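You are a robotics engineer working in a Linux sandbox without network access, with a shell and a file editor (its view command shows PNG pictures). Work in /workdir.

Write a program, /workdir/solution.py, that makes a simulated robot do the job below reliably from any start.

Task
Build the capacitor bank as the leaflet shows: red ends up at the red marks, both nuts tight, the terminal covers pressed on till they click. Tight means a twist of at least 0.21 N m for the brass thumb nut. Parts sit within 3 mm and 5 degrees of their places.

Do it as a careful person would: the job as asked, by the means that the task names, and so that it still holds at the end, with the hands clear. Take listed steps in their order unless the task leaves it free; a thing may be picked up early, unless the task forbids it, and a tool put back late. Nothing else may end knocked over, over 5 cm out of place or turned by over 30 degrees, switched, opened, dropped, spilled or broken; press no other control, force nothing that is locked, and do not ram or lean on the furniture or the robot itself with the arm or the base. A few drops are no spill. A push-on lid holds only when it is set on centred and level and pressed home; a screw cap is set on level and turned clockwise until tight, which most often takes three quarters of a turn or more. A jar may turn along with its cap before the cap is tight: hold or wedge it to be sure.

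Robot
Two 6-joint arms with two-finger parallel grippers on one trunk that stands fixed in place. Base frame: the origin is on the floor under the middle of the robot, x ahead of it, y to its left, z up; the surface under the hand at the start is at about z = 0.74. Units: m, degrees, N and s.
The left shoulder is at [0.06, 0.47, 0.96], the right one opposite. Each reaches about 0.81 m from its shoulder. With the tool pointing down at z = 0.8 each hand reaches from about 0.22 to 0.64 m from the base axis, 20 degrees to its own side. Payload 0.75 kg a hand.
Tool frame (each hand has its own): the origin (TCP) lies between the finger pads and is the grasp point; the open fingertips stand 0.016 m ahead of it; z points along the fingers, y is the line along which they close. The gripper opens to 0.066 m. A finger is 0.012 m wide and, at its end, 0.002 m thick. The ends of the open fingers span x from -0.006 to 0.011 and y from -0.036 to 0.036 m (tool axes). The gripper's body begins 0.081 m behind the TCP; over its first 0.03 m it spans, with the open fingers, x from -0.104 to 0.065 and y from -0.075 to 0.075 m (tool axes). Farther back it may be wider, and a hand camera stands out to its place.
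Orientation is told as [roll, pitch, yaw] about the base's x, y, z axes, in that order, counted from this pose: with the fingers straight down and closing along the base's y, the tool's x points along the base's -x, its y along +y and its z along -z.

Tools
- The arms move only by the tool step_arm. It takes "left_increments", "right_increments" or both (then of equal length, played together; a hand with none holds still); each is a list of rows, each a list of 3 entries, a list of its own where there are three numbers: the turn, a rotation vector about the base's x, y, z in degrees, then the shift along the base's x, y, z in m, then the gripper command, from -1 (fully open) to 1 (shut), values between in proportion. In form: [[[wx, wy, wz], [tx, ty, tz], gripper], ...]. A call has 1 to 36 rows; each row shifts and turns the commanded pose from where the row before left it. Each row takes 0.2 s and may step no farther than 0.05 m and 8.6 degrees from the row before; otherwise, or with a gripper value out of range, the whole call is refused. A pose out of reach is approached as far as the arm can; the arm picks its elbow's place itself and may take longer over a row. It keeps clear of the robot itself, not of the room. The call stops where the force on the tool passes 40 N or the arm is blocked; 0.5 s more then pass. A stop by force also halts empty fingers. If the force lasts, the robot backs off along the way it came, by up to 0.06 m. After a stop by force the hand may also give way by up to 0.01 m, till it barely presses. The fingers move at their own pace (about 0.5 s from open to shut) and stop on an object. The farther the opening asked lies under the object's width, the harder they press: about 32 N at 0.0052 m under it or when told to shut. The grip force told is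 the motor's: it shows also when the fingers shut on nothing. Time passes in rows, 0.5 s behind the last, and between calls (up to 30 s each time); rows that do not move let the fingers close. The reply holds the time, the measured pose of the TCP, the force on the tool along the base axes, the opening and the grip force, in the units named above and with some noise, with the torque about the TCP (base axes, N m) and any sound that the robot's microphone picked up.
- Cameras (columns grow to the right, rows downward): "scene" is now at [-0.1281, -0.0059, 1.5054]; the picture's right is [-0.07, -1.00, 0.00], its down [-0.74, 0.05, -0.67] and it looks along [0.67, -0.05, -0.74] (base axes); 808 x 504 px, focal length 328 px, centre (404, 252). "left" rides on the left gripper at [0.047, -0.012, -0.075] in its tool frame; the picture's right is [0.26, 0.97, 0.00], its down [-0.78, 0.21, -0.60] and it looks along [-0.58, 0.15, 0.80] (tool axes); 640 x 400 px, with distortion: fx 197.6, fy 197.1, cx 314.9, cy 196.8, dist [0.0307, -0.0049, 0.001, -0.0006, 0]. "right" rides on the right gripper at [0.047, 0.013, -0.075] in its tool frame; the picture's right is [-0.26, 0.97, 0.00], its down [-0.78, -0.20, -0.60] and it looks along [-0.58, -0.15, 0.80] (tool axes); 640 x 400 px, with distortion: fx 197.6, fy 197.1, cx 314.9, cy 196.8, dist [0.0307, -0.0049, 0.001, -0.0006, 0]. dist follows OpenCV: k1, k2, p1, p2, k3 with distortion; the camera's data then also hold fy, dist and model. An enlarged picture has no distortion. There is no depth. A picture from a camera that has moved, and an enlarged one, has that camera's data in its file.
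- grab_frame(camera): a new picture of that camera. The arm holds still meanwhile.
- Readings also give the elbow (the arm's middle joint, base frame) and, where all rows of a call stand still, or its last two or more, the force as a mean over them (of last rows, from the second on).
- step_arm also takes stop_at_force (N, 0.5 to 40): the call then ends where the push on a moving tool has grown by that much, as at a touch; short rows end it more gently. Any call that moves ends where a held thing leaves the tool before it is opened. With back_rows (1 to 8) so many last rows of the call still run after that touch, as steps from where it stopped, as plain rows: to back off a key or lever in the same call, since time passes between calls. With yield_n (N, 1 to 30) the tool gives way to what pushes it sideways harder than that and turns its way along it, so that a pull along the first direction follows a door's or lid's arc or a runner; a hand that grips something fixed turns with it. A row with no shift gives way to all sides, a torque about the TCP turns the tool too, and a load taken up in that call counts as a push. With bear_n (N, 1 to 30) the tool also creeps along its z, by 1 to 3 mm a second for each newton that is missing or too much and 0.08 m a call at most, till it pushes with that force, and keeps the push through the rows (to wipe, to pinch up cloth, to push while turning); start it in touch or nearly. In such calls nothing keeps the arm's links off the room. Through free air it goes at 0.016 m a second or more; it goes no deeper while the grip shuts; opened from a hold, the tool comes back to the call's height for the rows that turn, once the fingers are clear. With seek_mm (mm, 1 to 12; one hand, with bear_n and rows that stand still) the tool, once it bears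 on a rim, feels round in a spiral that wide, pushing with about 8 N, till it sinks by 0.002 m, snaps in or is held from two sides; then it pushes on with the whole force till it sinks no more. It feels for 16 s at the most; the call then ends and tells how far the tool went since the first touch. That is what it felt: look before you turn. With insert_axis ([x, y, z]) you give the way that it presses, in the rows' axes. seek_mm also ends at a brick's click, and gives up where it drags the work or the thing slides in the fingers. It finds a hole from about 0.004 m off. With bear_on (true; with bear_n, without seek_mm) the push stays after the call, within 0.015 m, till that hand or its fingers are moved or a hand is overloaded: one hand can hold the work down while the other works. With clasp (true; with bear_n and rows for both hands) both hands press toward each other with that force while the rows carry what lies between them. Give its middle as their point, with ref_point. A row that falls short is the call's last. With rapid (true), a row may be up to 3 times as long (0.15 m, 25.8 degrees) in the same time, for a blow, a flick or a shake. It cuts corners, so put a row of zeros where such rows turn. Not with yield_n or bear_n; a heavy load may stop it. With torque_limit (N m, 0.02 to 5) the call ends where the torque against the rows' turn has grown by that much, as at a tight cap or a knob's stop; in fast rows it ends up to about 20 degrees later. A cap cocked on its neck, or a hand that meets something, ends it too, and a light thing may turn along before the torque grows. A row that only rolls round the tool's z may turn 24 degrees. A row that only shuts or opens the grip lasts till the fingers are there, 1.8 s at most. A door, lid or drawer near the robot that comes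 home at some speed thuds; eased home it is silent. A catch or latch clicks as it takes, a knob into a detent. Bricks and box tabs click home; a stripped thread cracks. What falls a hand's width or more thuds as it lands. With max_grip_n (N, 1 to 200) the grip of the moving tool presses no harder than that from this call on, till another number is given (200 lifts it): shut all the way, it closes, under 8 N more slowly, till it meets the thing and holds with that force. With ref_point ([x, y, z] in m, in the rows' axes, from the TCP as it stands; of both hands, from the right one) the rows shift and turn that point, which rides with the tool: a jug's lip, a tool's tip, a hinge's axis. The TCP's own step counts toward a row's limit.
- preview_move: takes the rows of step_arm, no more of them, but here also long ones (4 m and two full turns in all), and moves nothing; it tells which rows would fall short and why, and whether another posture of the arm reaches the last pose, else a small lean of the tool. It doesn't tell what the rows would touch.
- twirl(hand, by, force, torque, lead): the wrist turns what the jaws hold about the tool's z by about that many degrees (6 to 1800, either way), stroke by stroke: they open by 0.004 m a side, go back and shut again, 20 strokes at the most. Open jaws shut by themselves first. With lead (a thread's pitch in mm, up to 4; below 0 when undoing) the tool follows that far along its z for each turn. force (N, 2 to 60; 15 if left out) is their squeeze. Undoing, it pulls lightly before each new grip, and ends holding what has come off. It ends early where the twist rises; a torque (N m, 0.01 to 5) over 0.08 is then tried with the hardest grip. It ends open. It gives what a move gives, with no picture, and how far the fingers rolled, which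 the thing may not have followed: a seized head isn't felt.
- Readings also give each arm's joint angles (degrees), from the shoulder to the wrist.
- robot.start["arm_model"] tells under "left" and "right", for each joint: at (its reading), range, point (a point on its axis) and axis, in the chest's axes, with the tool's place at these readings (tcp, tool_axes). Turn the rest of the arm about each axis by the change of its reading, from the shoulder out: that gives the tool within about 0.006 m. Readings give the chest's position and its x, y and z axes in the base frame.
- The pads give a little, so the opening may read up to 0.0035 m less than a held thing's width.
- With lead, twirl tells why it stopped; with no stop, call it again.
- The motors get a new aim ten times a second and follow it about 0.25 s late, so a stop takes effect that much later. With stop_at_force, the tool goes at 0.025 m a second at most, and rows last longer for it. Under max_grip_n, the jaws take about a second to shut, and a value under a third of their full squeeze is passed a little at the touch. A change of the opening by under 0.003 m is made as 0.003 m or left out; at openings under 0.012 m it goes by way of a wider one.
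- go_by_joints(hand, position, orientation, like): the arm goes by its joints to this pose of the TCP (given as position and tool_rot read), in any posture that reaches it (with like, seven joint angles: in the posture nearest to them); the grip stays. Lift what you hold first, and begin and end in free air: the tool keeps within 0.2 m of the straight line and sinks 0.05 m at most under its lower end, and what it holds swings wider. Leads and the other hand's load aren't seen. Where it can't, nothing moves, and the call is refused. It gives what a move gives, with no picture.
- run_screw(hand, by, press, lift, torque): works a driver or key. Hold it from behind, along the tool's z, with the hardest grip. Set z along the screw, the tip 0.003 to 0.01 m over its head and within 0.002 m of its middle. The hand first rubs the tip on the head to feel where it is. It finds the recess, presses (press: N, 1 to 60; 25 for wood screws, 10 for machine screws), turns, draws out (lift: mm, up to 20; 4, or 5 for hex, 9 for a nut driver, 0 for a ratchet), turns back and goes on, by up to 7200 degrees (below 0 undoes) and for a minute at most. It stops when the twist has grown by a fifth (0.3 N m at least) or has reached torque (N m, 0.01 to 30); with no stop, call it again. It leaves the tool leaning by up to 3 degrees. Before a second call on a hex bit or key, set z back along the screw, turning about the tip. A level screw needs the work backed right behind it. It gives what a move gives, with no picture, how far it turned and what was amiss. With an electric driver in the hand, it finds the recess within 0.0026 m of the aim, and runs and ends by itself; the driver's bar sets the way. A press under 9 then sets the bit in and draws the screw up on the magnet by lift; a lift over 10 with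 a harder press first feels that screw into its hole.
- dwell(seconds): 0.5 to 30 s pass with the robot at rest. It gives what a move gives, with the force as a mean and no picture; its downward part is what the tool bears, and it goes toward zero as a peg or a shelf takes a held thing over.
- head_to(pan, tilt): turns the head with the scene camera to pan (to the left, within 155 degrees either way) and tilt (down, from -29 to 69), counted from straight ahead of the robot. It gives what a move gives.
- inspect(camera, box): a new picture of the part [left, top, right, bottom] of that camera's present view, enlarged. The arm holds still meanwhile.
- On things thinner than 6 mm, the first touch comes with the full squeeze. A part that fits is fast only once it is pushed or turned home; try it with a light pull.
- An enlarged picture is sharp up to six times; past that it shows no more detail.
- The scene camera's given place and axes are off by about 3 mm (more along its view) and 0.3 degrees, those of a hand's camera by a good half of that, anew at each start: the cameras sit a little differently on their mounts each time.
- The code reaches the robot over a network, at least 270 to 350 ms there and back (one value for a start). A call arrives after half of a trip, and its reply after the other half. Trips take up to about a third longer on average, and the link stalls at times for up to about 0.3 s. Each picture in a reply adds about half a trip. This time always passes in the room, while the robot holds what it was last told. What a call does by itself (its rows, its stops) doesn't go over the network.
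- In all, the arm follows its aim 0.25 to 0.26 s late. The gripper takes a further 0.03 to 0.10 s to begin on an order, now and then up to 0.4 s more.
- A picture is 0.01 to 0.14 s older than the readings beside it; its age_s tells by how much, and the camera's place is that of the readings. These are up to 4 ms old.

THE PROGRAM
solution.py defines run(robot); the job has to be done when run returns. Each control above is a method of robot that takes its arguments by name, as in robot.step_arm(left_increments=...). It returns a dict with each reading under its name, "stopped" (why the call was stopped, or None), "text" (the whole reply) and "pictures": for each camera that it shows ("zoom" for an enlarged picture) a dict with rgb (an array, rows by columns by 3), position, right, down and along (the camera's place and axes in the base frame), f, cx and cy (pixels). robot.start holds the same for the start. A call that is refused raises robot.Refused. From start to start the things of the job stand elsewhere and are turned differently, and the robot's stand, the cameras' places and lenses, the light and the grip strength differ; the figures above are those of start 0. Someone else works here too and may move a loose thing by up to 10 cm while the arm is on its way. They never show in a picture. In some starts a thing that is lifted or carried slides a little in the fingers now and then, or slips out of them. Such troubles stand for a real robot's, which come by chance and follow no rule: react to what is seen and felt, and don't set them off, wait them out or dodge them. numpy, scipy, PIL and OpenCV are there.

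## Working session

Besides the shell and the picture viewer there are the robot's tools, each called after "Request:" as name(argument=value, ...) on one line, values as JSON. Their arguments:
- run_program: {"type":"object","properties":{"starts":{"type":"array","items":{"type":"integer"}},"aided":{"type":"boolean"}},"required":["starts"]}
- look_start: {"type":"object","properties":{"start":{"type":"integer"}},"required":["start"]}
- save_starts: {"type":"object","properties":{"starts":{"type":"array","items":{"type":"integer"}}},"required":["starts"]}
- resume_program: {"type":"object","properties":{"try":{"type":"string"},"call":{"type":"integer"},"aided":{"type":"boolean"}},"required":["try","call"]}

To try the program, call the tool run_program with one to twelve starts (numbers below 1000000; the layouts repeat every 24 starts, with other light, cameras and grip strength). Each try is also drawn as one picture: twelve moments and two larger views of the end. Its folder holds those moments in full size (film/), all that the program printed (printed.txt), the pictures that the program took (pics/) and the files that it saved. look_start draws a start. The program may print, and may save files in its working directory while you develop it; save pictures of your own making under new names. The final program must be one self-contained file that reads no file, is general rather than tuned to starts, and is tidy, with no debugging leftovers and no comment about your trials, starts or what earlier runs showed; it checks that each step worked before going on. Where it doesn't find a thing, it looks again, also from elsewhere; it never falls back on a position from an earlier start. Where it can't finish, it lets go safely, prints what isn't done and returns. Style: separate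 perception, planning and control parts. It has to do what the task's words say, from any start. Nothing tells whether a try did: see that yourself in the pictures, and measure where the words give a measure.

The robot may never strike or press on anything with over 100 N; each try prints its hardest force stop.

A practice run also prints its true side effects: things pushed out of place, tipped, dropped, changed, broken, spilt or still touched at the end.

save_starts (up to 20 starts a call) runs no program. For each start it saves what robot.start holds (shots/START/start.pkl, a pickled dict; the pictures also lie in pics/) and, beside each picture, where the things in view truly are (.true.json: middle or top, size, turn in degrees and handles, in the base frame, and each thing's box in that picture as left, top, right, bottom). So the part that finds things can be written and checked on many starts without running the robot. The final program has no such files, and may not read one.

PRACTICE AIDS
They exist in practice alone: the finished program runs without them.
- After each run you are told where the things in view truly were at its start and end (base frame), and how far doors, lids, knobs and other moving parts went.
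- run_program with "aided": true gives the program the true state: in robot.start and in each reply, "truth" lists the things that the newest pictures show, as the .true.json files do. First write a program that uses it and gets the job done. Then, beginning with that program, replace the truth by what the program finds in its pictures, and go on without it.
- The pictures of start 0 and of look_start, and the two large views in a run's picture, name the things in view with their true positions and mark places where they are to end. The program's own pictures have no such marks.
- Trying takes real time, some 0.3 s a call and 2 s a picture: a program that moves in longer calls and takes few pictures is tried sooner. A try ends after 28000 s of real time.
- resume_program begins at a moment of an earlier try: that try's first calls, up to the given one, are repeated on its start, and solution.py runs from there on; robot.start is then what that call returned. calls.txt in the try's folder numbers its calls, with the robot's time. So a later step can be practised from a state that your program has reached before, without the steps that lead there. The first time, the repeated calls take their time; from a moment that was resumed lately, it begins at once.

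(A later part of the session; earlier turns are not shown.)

```bash
cd /workdir/dev; python3 - <<'EOF'
import ast
s=open('/workdir/solution.py').read(); t=ast.parse(s)
for f in ast.walk(t):
    if isinstance(f,ast.FunctionDef):
        st={n.id for n in ast.walk(f) if isinstance(n,ast.Name) and isinstance(n.ctx,ast.Store)}
        ld={n.id for n in ast.walk(f) if isinstance(n,ast.Name) and isinstance(n.ctx,ast.Load)}
        args={a.arg for a in f.args.args}-{'self'}
        u=(st|args)-ld-{'_'}
        if u: print(f.name,f.lineno,u)
EOF
sed -n 420,1000p ../solution.py
```

```text
class View:
    """A picture. Its camera sits at mount in the frame T, which is the hand for a hand's camera."""

    def __init__(self, picture, T, mount, white=(1, 1, 1)):
        self.rgb = picture["rgb"].astype(np.float32) / (255 * np.array(white, np.float32))
        self.focal = np.array([picture["f"], picture.get("fy", picture["f"])])
        self.centre = np.array([picture["cx"], picture["cy"]]) - 0.5
        self.bend = picture.get("dist")
        self.T, self.mount = T, mount
        self.screens = []   # bodies that only hide others
        self.plain = 0.6    # how much a sharp edge counts if its colours are off, as they are in the hand's shade

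    @property
    def camera(self):
        return self.T @ self.mount

    def grain(self):
        """The contrast that the picture's noise gives to a step of two pixels."""
        rows = sum(self.rgb[k:k - 3:6] for k in range(3)) / 3
        return np.median(np.linalg.norm(rows[:, 2::3] - rows[:, :-2:3], axis=2) / (rows[:, 1:-1:3].mean(2) + 0.15))

    def project(self, points):
        """Pixels of points; those behind or far beside the camera come out far off the picture."""
        local = carry(inverse(self.camera), points)
        flat = local[..., :2] / np.maximum(local[..., 2:], 1e-4)
        if self.bend is not None:
            k1, k2, p1, p2, _ = self.bend
            a, b = flat[..., 0], flat[..., 1]
            square = np.minimum(a * a + b * b, 5.0)
            flat = flat * (1 + k1 * square + k2 * square ** 2)[..., None] + np.stack(
                [2 * p1 * a * b + p2 * (square + 2 * a * a), p1 * (square + 2 * b * b) + 2 * p2 * a * b], -1
            ) * (square < 5.0)[..., None]
        return np.where(local[..., 2:] > 1e-3, flat * self.focal + self.centre, -1e4)

    def inside(self, pixels, border=3):
        return ((pixels > border) & (pixels < np.array(self.rgb.shape[1::-1]) - 1 - border)).all(-1)

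    def sample(self, pixels):
        pixels = pixels.astype(np.float32)
        return cv2.remap(self.rgb, pixels[..., 0], pixels[..., 1], cv2.INTER_LINEAR, borderMode=cv2.BORDER_REPLICATE)

    def hidden(self, points, bodies):
        covered = np.zeros(len(points), bool)
        for body in list(bodies) + self.screens:
            back = inverse(body.T)
            open_ones = np.flatnonzero(~covered)
            start = carry(back, points[open_ones])
            ray = carry(back, self.camera[:3, 3]) - start
            for solid in body.shape.solids:
                covered[open_ones[solid.blocks(start, ray)]] = True
        return covered


class Trace:
    """The edges of some bodies that should show in a view."""

    def __init__(self, view, bodies, others=()):
        self.view, self.bodies = view, bodies
        eye = view.camera[:3, 3]
        rows = [body.shape.outline(carry(inverse(body.T), eye)) for body in bodies]
        self.owner = np.repeat(np.arange(len(bodies)), [len(r) for r in rows])
        self.rows = np.vstack(rows)
        self.update()
        self.keep(view.inside(self.pixels) & (self.weight > 0.02) & ((self.tint != PLAIN) | (view.plain > 0)))
        lifted = self.points + 0.5 * MM * (self.world[:, 3] + unit(eye - self.points))
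        self.keep(~view.hidden(lifted, list(bodies) + [b for b in others if b not in bodies]))

    def keep(self, chosen):
        self.rows, self.owner = self.rows[chosen], self.owner[chosen]
        self.update()

    def update(self):
        """Projects the edges anew from the present poses."""
        poses = np.array([body.T for body in self.bodies])[self.owner]
        self.world = np.einsum("nij,nkj->nki", poses[:, :3, :3], self.rows[:, :12].reshape(-1, 4, 3))
        self.points = self.world[:, 0] + poses[:, :3, 3]
        self.tint = self.rows[:, 12].astype(int)
        self.pixels = self.view.project(self.points)
        along, inward = (self.view.project(self.points + 1e-4 * self.world[:, k]) - self.pixels for k in (1, 2))
        self.normal = unit(along[:, ::-1] * (1, -1))
        self.normal *= np.where((self.normal * inward).sum(1) < 0, -1, 1)[:, None]
        self.weight = np.minimum(np.linalg.norm(along, axis=1) / 1e-4 * self.rows[:, 13] / 5, 1.5)

    @property
    def keys(self):
        """For each edge: its tint * 8 + the direction of its normal, in eighths of a turn."""
        return self.tint * 8 + np.round(np.arctan2(self.normal[:, 1], self.normal[:, 0]) / (np.pi / 4)).astype(int) % 8

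    def motion(self, thing):
        """How the pixels move with a twist of a body or of the view (rows by 2 by 6)."""
        camera = self.view.camera
        local = carry(inverse(camera), self.points)
        per_shift = (camera[:3, :2].T[None] - (local[:, :2] / local[:, 2:])[:, :, None] * camera[:3, 2]) \
            * (self.view.focal[0] / local[:, 2])[:, None, None]
        rates = np.concatenate([per_shift, np.cross((self.points - thing.T[:3, 3])[:, None], per_shift)], 2)
        if thing is self.view:
            return -rates
        return rates * np.array([body is thing for body in self.bodies])[self.owner][:, None, None]

    def match(self, reach):
        """Looks for each edge along its normal. Gives the offsets in pixels and how sure each is (0 to 1)."""
        if not len(self.rows):
            return np.zeros(0), np.zeros(0)
        stride = 0.5 if reach < 5 else 1.0
        pad, near = int(2 / stride), int(1 / stride)
        steps = np.arange(-round(reach / stride) - pad, round(reach / stride) + pad + 1) * stride
        line = self.pixels[:, None] + steps[:, None] * self.normal[:, None]
        aside = (np.clip(1.5 * self.weight, 1.1, 2.2)[:, None] * self.normal[:, ::-1] * (1, -1))[:, None]
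        colours = sum(self.view.sample(line + k * aside) for k in (-1, 0, 1)) / 3
        quality = np.take_along_axis(tints(colours), self.tint[:, None, None], 2)[..., 0]
        count, span = len(steps) - 2 * pad, int(np.ceil(1.5 / stride))

        def change(values, offset, width):
            return values[:, pad + offset + width:][:, :count] - values[:, pad + offset - width:][:, :count]

        rise = change(quality, 0, span)
        rise = np.where((self.tint == STEEL)[:, None], np.abs(rise) * greyness(colours[:, 2 * pad:]), rise)
        before, here, after = (np.linalg.norm(change(colours, k, near), axis=2) for k in (-1, 0, 1))
        contrast = here / (colours[:, pad:-pad].mean(2) + 0.15)
        noise = min(np.median(contrast), 1.5 * self.view.grain)
        sharp = self.view.plain * np.clip((contrast - 2.2 * noise - 0.01) / 0.06, 0, 1)
        tinted = np.clip((rise - 0.02) / 0.13, 0, 1) * (here > 0.025)
        sure = np.maximum(tinted, sharp) * (here >= before) * (here >= after)
        offsets = steps[pad:-pad]
        best = np.argmax(sure * (1 + np.clip(rise, 0, 0.6)) * np.exp(-(offsets / reach) ** 2), 1)
        before, here, after, sure = (a[np.arange(len(best)), best] for a in (before, here, after, sure))
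        fine = 0.5 * (before - after) / np.minimum(before - 2 * here + after, -1e-6)
        return offsets[best] + stride * np.clip(fine, -0.5, 0.5), sure

    def support(self, body=None):
        """The share of the edges that the picture bears out, and how much edge is in sight."""
        offsets, sure = self.match(2.5)
        distance = np.linalg.norm(self.points - self.view.camera[:3, 3], axis=1)
        tolerance = np.clip(0.35 * MM * self.view.focal[0] / distance, 1.2, 2.2)
        weight = self.weight * np.array([body in (None, b) for b in self.bodies])[self.owner]
        seen = (np.abs(offsets) < tolerance) * np.minimum(2 * sure, 1)
        telling = weight * np.where(self.tint >= STEEL, 0.35, 1)
        return float(telling @ seen / (telling.sum() + 1e-6)), float(weight.sum())


BLUR = 0.4   # pixels by which all edges of a picture may lie inside or outside their true places


def refine(views, bodies, free, others=(), reaches=(6, 3, 2), priors=None):
    """Moves the free things ({view or body: slack}) till the bodies' edges lie on those in the pictures.

    The slack counts from the pose in priors, or else from the present one. Gives the traces and, for each free
    thing, the covariance of its twist.
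    """
    origin = {thing: (priors or {}).get(thing, thing.T) for thing in free}
    ends = np.cumsum([0] + [basis.shape[1] for basis in free.values()])
    part = {thing: slice(a, b) for thing, a, b in zip(free, ends, ends[1:])}
    x = np.concatenate([np.linalg.lstsq(basis, twist_between(origin[thing], thing.T), rcond=None)[0]
                        for thing, basis in free.items()] + [[0]])
    for number, reach in enumerate(reaches):
        if number in (0, len(reaches) - 1):
            traces = [Trace(view, bodies, others) for view in views]
        for _ in range(2):
            rates, offsets, weights = [], [], []
            for trace in traces:
                offset, sure = trace.match(reach)
                rates.append(np.column_stack([np.einsum("ni,nij->nj", trace.normal, trace.motion(thing)) @ basis
                                              for thing, basis in free.items()] + [np.full(len(offset), BLUR)]))
                offsets.append(offset)
                weights.append(sure * trace.weight / 0.45 ** 2)
            rates, offsets, weights = np.vstack(rates), np.concatenate(offsets), np.concatenate(weights)
            step, x[-1] = np.zeros(len(x)), 0
            for width in np.array([0.6, 0.4, 0.25, 0.25]) * reach:
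                robust = weights / (1 + ((offsets - rates @ step) / width) ** 2) ** 2
                firmness = rates.T @ (rates * robust[:, None]) + np.eye(len(x))
                step = np.linalg.solve(firmness, rates.T @ (robust * offsets) - x)
            x = x + step
            for thing, basis in free.items():
                thing.T = nudged(origin[thing], basis @ x[part[thing]])
            for trace in traces:
                trace.update()
    spread = np.linalg.inv(firmness)
    return traces, {thing: basis @ spread[part[thing], part[thing]] @ basis.T for thing, basis in free.items()}


def edges_in(image, low, high):
    """The rows, columns and uphill directions of the edges in an image with one channel or more."""
    dx, dy = (cv2.Sobel(image * 1000, cv2.CV_32F, a, 1 - a).reshape(*image.shape[:2], -1) for a in (1, 0))
    steepest = np.argmax(dx ** 2 + dy ** 2, 2)[..., None]
    dx, dy = (np.take_along_axis(d, steepest, 2)[..., 0] for d in (dx, dy))
    rows, columns = np.nonzero(cv2.Canny(dx.astype(np.int16), dy.astype(np.int16), low, high, L2gradient=True))
    return rows, columns, np.arctan2(dy[rows, columns], dx[rows, columns])


def edge_distances(view, window, keys, shrink):
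    """For each key (tint * 8 + direction): the distance from each pixel of the window to such an edge."""
    (left, top), (right, bottom) = window
    patch = cv2.resize(view.rgb[top:bottom, left:right], None, fx=1 / shrink, fy=1 / shrink,
                       interpolation=cv2.INTER_AREA)
    smooth = cv2.GaussianBlur(patch, (0, 0), 0.8)
    qualities = tints(smooth)
    maps = np.zeros((len(keys),) + patch.shape[:2], np.float32)

    def distances(rows, columns, chosen):
        clear = np.ones(patch.shape[:2], np.uint8)
        clear[rows[chosen], columns[chosen]] = 0
        return np.minimum(cv2.distanceTransform(clear, cv2.DIST_L2, 3), 100) * shrink

    for tint in set(keys // 8):
        rows, columns, heading = edges_in(qualities[..., tint], 200, 330)
        for index in np.flatnonzero(keys // 8 == tint):
            way = keys[index] % 8 * np.pi / 4
            agree = np.cos(heading - way)
            chosen = agree > 0.78
            if tint == STEEL:
                within = patch[(rows + round(2 * np.sin(way))).clip(0, len(patch) - 1),
                               (columns + round(2 * np.cos(way))).clip(0, patch.shape[1] - 1)]
                chosen = (np.abs(agree) > 0.78) & (greyness(within) > 0.5)
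            maps[index] = distances(rows, columns, chosen)
    if view.plain:
        rows, columns, heading = edges_in(0.45 * np.log(smooth + 0.12), 90, 160)
        for way in range(4):
            any_edge = distances(rows, columns, np.abs(np.cos(heading - way * np.pi / 4)) > 0.85)
            maps[keys % 4 == way] = np.minimum(maps[keys % 4 == way], 1.5 * any_edge + 1)
    return maps


def search(view, bodies, thing, basis, others=(), count=1200):
    """Moves one thing (the view or a body), within its slack, to where the edges fit best."""
    trace = Trace(view, bodies, others)
    if len(trace.rows) < 8:
        return
    dice = np.random.default_rng(0)
    if len(trace.rows) > 220:
        trace.keep(dice.choice(len(trace.rows), 220, replace=False, p=trace.weight / trace.weight.sum()))
        trace.weight = np.ones(220)
    rates = trace.motion(thing) @ basis
    metric = np.einsum("nij,nik->jk", rates, rates) / len(rates)
    spread = np.sqrt(np.trace(metric))
    if spread < 1.5:
        return
    limit = np.array(view.rgb.shape[1::-1])
    window = np.clip([trace.pixels.min(0) - 3 * spread - 8, trace.pixels.max(0) + 3 * spread + 8], 0, limit).astype(int)
    keys, layer = np.unique(trace.keys, return_inverse=True)
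    shrink = 2 if np.prod(window[1] - window[0]) > 90000 else 1
    maps = edge_distances(view, window, keys, shrink)
    weight = trace.weight / trace.weight.sum()
    flat_rates = rates.reshape(-1, basis.shape[1]).T.astype(np.float32) / shrink
    base = ((trace.pixels - window[0] + 0.5) / shrink).astype(np.float32)

    def cost(tries, cap):
        at = (base + (tries.astype(np.float32) @ flat_rates).reshape(len(tries), -1, 2)).astype(np.int32)
        far = maps[layer, at[..., 1].clip(0, maps.shape[1] - 1), at[..., 0].clip(0, maps.shape[2] - 1)]
        return np.minimum(far / cap, 1) @ weight + 0.004 * (tries ** 2).sum(1)

    tries = dice.normal(size=(count, basis.shape[1])) * dice.uniform(0.3, 1.6, (count, 1))
    for cap in np.geomspace(max(0.7 * spread, 3.0), 2.5, 7):
        best = tries[np.argsort(cost(tries, cap))[:24]]
        stride = np.linalg.cholesky(np.linalg.inv(np.eye(len(metric)) * 4 + metric / (0.25 * cap) ** 2))
        steps = dice.normal(size=(count // 2, len(metric))) * dice.uniform(0.3, 1.5, (count // 2, 1))
        tries = np.vstack([best, best[dice.integers(24, size=count // 2)] + steps @ stride.T])
    thing.T = nudged(thing.T, basis @ tries[np.argmin(cost(tries, 2.5))])


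def locate(view, bodies, thing, basis, others=(), free=None, priors=None):
    """Finds one thing within its slack, refined along with all free things. Gives the trace and the thing's covariance.

    The fit starts both from a search and from the expected pose; the one that the picture bears out better is kept.
    """
    free = free or {thing: basis}
    expected = {each: each.T for each in free}
    search(view, bodies, thing, basis, others)
    fits = []
    for start in [thing.T] + [expected[thing]] * (size(twist_between(thing.T, expected[thing])) > 0):
        for each in free:
            each.T = start if each is thing else expected[each]
< truncated lines 274-285 >
...e turn is unknown. Gives the trace."""
    fits, free = [], np.c_[basis, slack(0, (0, 0, 3), nut.T[:3, :3])]
    for spin in np.arange(0, 15, 3) * DEG:
        probe = Body(KNURL, nut.T @ pose(R=about(2, spin)))
        fits += refine([view], [probe], {probe: free}, others, (8, 4, 2), {probe: expected @ pose(R=about(2, spin))})[0]
    trace = max(fits, key=lambda fit: fit.support()[0])
    nut.T = pose(trace.bodies[0].p, swing(nut.axis, trace.bodies[0].axis) @ nut.T[:3, :3])
    return trace


def credible(trace):
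    """Whether a picture bears out enough of a fit. The more edge is in sight, the smaller a share will do."""
    share, in_sight = trace.support()
    return in_sight > 10 and share > np.interp(in_sight, (100, 300), (0.56, 0.43))


# ======================================================================================
# Perception: finding the parts on the table
# ======================================================================================

TABLE = 0.74
BENCH = np.array([[0.20, -0.66], [0.78, 0.40]])   # the corners of the stretch of table that is searched first
WIDER = BENCH + [(0, -0.02), (0.12, 0.1)]         # and of that searched for a part that has been moved or lost
COUNTS = {"holder": 1, "bar": 1, "spacer": 1, "cell": 6, "link": 5, "red terminal": 1, "white terminal": 1, "nut": 2,
          "red cover": 1, "black cover": 1}
LONG = ("spacer", "bar")
PLATES = ("link",) + LONG
ON_SIDE = turn(Y * np.pi / 2)
UPSIDE_DOWN = turn(X * np.pi)


def rest_poses(kind, fallen=False):
    """The ways in which a part may lie over the base's origin: as it was laid out, or after a fall."""
    def ways(height, R=np.eye(3), yaws=(0,)):
        return [pose((0, 0, TABLE + height * MM), turn(Z * yaw * DEG) @ R) for yaw in yaws]

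    if kind == "holder":
        return ways(14, yaws=[a + b for a in (0, 180) for b in range(-6, 7, 3)])
    if kind in LONG and fallen:
        return [T for height in (20, -SHAPES[kind].bounds[0][2] / MM) for T in ways(height, yaws=range(-90, 90, 3))]
    if kind in LONG:
        return ways(20, yaws=range(-9, 10, 3))
    if kind == "cell":
        held = ways(42, ON_SIDE, (90, 270)) if fallen else ways(52) + ways(52, UPSIDE_DOWN)   # by cradles or the rack
        return held + ways(37 if fallen else 23, ON_SIDE, range(0, 360, 18))
    if kind == "link":
        return ways(2.5 if fallen else 16.5, yaws=range(0, 180, 12))
    if not fallen:
        return ways(0)
    if kind == "nut":
        return ways(13, UPSIDE_DOWN) + ways(13.5, ON_SIDE, range(0, 360, 30))
    if kind.endswith("cover"):
        return ways(20.8, UPSIDE_DOWN) + ways(10, ON_SIDE, range(0, 360, 30))
    return ways(13, turn(Y * 108 * DEG), range(0, 360, 24))


def settled(body):
    """The pose that a body takes when it is let go: laid on the nearest of its ways to rest."""
    rest = max(rest_poses(body.kind) + rest_poses(body.kind, True),
               key=lambda T: T[:3, 2] @ body.axis - 5 * abs(T[2, 3] - body.p[2]))
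    level = unit(body.axis * (1, 1, 0)) * size(rest[:2, 2]) + Z * rest[2, 2]
    return pose((*body.p[:2], rest[2, 3]), swing(body.axis, level) @ body.T[:3, :3])


def lying_slack(shift_mm, yaw_deg, height_mm=1.0, tilt_deg=0.3):
    """The slack of a thing that lies on something level."""
    return slack((shift_mm, shift_mm, height_mm), (tilt_deg, tilt_deg, yaw_deg))


def stitch(wide, tiles):
    """Joins enlarged pictures, given by their boxes, into one, with the brightness of the wide picture."""
    boxes = np.array(list(tiles))
    zoom = round(next(iter(tiles.values()))["f"] / wide["f"])
    left, top = boxes[:, :2].min(0)
    rgb = np.zeros((*(boxes[:, 2:].max(0) - (left, top))[::-1] * zoom, 3), np.float32)
    for (x0, y0, x1, y1), tile in tiles.items():
        model = wide["rgb"][y0:y1, x0:x1]
        small = cv2.resize(tile["rgb"], model.shape[1::-1], interpolation=cv2.INTER_AREA)
        fair = np.maximum(model, small).max(2) < 245
        gain = (model[fair].sum(0) + 1.0) / (small[fair].sum(0) + 1.0)
        rgb[(y0 - top) * zoom:(y1 - top) * zoom, (x0 - left) * zoom:(x1 - left) * zoom] = tile["rgb"] * gain
    return dict(wide, rgb=rgb, f=wide["f"] * zoom, cx=(wide["cx"] - left) * zoom, cy=(wide["cy"] - top) * zoom)


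def white_of(view):
    """The colour in which a camera sees the pale table."""
    spots = np.stack(np.meshgrid(*np.linspace(*BENCH, 60).T, [TABLE]), -1).reshape(-1, 3)
    pixels = view.project(spots)
    colours = view.sample(pixels[view.inside(pixels)][None])[0]
    colours = colours[(colours.max(1) < 0.98) & (colours.min(1) > 0.55 * colours.max(1))]
    white = np.median(colours[colours.sum(1) >= np.median(colours.sum(1))], 0) if len(colours) > 30 else np.ones(3)
    return white / white.max()


def overlap(a, b):
    """Whether two bodies take up the same room."""
    if b.kind == "holder" and b.shape.distance(carry(inverse(b.T) @ a.T, a.shape.probes)).min() < -5 * MM:
        return True
    return size(a.p - b.p) < 18 * MM or any(one.shape.distance(carry(inverse(one.T), other.p + 3 * MM * Z)) < 0
                                            for one, other in ((a, b), (b, a)))


def least_mark(kind):
    """The share of its edges that must show for a part to count as found."""
    return 0.7 if kind == "link" else 0.55


def corners_over(area, height):
    """The corners of the space over an area of the table."""
    return np.array(list(itertools.product(*area.T, (TABLE, TABLE + height))))


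def level_grid(half, step):
    steps = np.arange(-half, half + step / 2, step)
    return np.stack(np.meshgrid(steps, steps, [0]), -1).reshape(-1, 3)


class Finder:
    """Searches a view for parts, by the distance of their edges from those in the picture."""

    PATCH, STEP, SHRINK = 0.15, 0.005, 2

    def __init__(self, view):
        self.view = view
        self.maps = edge_distances(view, ((0, 0), view.rgb.shape[1::-1]), np.arange(56), self.SHRINK)

    def misfit(self, points, keys, offsets, reach):
        """How far the edge points, at each offset, lie from like edges in the picture: 0 to 1 at reach."""
        view = self.view
        local = carry(inverse(view.camera), points).astype(np.float32) \
            + (offsets @ view.camera[:3, :3]).astype(np.float32)[:, None]
        columns, rows = (((local[..., k] / local[..., 2] * view.focal[k] + view.centre[k] + 0.5) / self.SHRINK)
                         .astype(np.int32).clip(0, self.maps.shape[2 - k] - 1) for k in (0, 1))
        return np.minimum(self.maps[keys, rows, columns] / (reach * view.focal[0] / local[0, 0, 2]), 1).mean(1)

    def guesses(self, kind, rests, area, screens):
        """Poses that a kind of part may have within an area, the likeliest first."""
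        dice, coarse, fine = np.random.default_rng(0), [], []
        offsets = level_grid(self.PATCH / 2, self.STEP)
        for x, y in itertools.product(*(np.arange(a, b, self.PATCH) + self.PATCH / 2 for a, b in area.T)):
            spots = offsets + (x, y, rests[0][2, 3] + 0.012)
            taken = self.view.hidden(spots, screens) | (spots[:, :2] > area[1]).any(1) \
                | ~self.view.inside(self.view.project(spots))
            for rest in rests:
                body = Body(SHAPES[kind], shifted(rest, (x, y, 0)))
                trace = Trace(self.view, [body])
                if len(trace.rows) < 12 or taken.all():
                    continue
                trace.keep(dice.choice(len(trace.rows), 64, p=trace.weight / trace.weight.sum()))
                cost = self.misfit(trace.points, trace.keys, offsets, 1.4 * self.STEP) + taken
                for _ in range(6):
                    best = np.argmin(cost)
                    coarse.append((cost[best], shifted(body.T, offsets[best]), trace.points - body.p, trace.keys))
                    cost[np.abs(offsets - offsets[best]).max(1) < 0.015] = 1
        offsets = level_grid(self.STEP, self.STEP / 4)
        for _, T, spokes, keys in sorted(coarse, key=lambda item: item[0])[:400]:
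            yaws = [turn(Z * k * min(0.002 / np.abs(spokes).max(), 0.06)) for k in range(-3, 4)]
            cost = np.array([self.misfit(T[:3, 3] + spokes @ R.T, keys, offsets, 0.5 * self.STEP) for R in yaws])
            yaw, best = np.unravel_index(np.argmin(cost), cost.shape)
            fine.append((cost.min(), shifted(turned(T, yaws[yaw], T[:3, 3]), offsets[best])))
        return [T for _, T in sorted(fine, key=lambda item: item[0])]

    def mark(self, body, others):
        """How well the picture bears a body out; a half-hidden one counts for less."""
        share, in_sight = Trace(self.view, [body], others).support()
        core = carry(body.T, (body.shape.probes[::3] + body.shape.probes.mean(0)) / 2)
        shown = min(in_sight / (Trace(self.view, [body]).weight.sum() + 1e-6),
                    1.2 - self.view.hidden(core, [other for other in others if other is not body]).mean())
        return share * np.interp(shown, (0, 0.4, 1), (0, 0.8, 1))

    def find(self, kind, count, known, area=BENCH, fallen=False):
        """Up to count parts of a kind, other than the known bodies."""
        long = kind in LONG + ("holder",)
        beyond_doubt = {"cell": 0.68, "link": 0.8}.get(kind, 0.88 if long else 0.75)
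        tried, pool, sure = [], [], []
        for T in self.guesses(kind, rest_poses(kind, fallen), area, [b for b in known if not len(b.shape.edges)]):
            body = Body(SHAPES[kind], T, kind)
            if sum(size(T[:3, 3] - p) < 0.015 for p in tried) > 2 or any(overlap(body, b) for b in known + sure):
                continue
            tried.append(body.p)
            locate(self.view, [body], body, lying_slack(3, 1.5 if long else 8), known + sure)
            if not any(overlap(body, b) for b in known):
                pool.append(body)
                if self.mark(body, known + sure) > beyond_doubt and not any(overlap(body, b) for b in sure):
                    sure.append(body)
            if len(sure) == count or len(tried) > 12 + 6 * count:
                break
        found = []
        while pool and len(found) < count:
            marks = [self.mark(body, known + found) for body in pool]
            if max(marks) < least_mark(kind):
                break
            found.append(pool[np.argmax(marks)])
            pool = [body for body in pool if not overlap(body, found[-1])]
        return found


# ======================================================================================
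# Planning: the arm's kinematics and how it truly stands
# ======================================================================================

def about(axis, a):
    c, s = np.cos(a), np.sin(a)
    i, j = (axis + 1) % 3, (axis + 2) % 3
    R = np.eye(3)
    R[i, i], R[i, j], R[j, i], R[j, j] = c, -s, s, c
    return R


class Chain:
    """The six joints of an arm: waist, shoulder, elbow, forearm roll, wrist pitch, wrist roll."""

    UPPER, BENT, FORE, HAND = np.hypot(0.0596, 0.3), np.arctan2(0.0596, 0.3), 0.3, 0.1998
    TOOL = about(1, np.pi / 2)
    LOW = np.array([-150, -95, 2, -168, 3, -168]) * DEG
    HIGH = np.array([150, 70, 170, 168, 124, 168]) * DEG

    def __init__(self, shoulder):
        self.shoulder = np.array(shoulder, float)

    def unfold(self, q):
        """The tool's pose, the elbow, the wrist and the joints' axes."""
        waist = about(2, q[0])
        elbow = self.shoulder + self.UPPER * (waist @ about(1, q[1] + self.BENT))[:, 2]
        forearm = waist @ about(1, q[1] + q[2] - np.pi / 2)
        wrist = elbow + self.FORE * forearm[:, 0]
        pitched = forearm @ about(0, q[3]) @ about(1, q[4])
        T = pose(wrist + self.HAND * pitched[:, 0], pitched @ about(0, q[5]) @ self.TOOL)
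        return T, elbow, wrist, np.array([Z, waist[:, 1], waist[:, 1], forearm[:, 0], pitched[:, 1], pitched[:, 0]])

    def pose(self, q):
        return self.unfold(q)[0]

    def rates(self, q):
        """The tool's twist for a unit turn of each joint, as columns."""
        T, elbow, wrist, axes = self.unfold(q)
        pivots = np.array([self.shoulder, self.shoulder, elbow, wrist, wrist, wrist])
        return np.vstack([np.cross(axes, T[:3, 3] - pivots).T, axes.T])

    def joints(self, T):
        """The joint angles for a pose; out of reach, those of the arm stretched toward it."""
        way = T[:3, 3] - self.HAND * T[:3, 2] - self.shoulder
        bend = np.arccos(np.clip((way @ way - self.UPPER ** 2 - self.FORE ** 2) / (2 * self.UPPER * self.FORE), -1, 1))
        tilt = np.arctan2(size(way[:2]), way[2]) \
            - np.arctan2(self.FORE * np.sin(bend), self.UPPER + self.FORE * np.cos(bend))
        waist = np.arctan2(way[1], way[0])
        M = (about(2, waist) @ about(1, tilt + bend - np.pi / 2)).T @ T[:3, :3] @ self.TOOL.T
        return np.array([waist, tilt - self.BENT, bend + self.BENT, np.arctan2(M[1, 0], -M[2, 0]),
                         np.arccos(np.clip(M[0, 0], -1, 1)), np.arctan2(M[0, 1], M[0, 2])])

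    def ease(self, q):
        """How far the joints are from their ends, from a straight elbow and from a straight wrist."""
        return min((q - self.LOW).min(), (self.HIGH - q).min(), q[2] - self.BENT - 12 * DEG, q[4] - 14 * DEG)


class Calibration:
    """What the pictures have taught about an arm: the errors of its joints, its camera's mount and its stand."""

    SPREAD = np.r_[np.array([1.0, 0.6, 0.7, 2.5, 1.8, 2.2]) * DEG, [1.7 * MM] * 3, [0.2 * DEG] * 3,
                   np.array([9, 7, 5]) * MM, [0.4 * DEG] * 3]
    DRIFT = np.r_[[0] * 3, [0.06 * DEG] * 3, [0] * 6, [0.4 * MM] * 3, [0] * 3]   # in 0.1 m of travel

    def __init__(self, chain, mount):
        self.chain, self.given_mount = chain, mount
        self.errors, self.doubt = np.zeros(18), np.diag(self.SPREAD ** 2)

    @property
    def stand(self):
        return shifted(turned(np.eye(4), turn(self.errors[15:]), self.chain.shoulder), self.errors[12:15])

    @property
    def mount(self):
        return pose(self.errors[6:9], turn(self.errors[9:12])) @ self.given_mount

    def pose(self, q):
        """Where the tool truly is at these joint readings."""
        return self.stand @ self.chain.pose(q + self.errors[:6])

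    def joints(self, T):
        return self.chain.joints(inverse(self.stand) @ T) - self.errors[:6]

    def rates(self, q):
        T, stand = self.pose(q), np.eye(6)
        stand[:3, 3:] = np.cross(np.eye(3), T[:3, 3] - self.chain.shoulder).T
        return np.hstack([self.chain.rates(q + self.errors[:6]), np.kron(np.eye(2), T[:3, :3]), stand])

    def slack(self, q):
        rates = self.rates(q)
        return np.linalg.cholesky(rates @ self.doubt @ rates.T + covariance(slack(0.4, 0.15)))

    def travel(self, distance):
        self.doubt += np.diag(self.DRIFT ** 2) * min(distance / 0.1, 1.5)

    def learn(self, q, camera, doubt):
        """Takes in a sighting: the camera's true pose at these readings, and the covariance of the tool's twist."""
        before = self.errors.copy()
        for _ in range(3):
```

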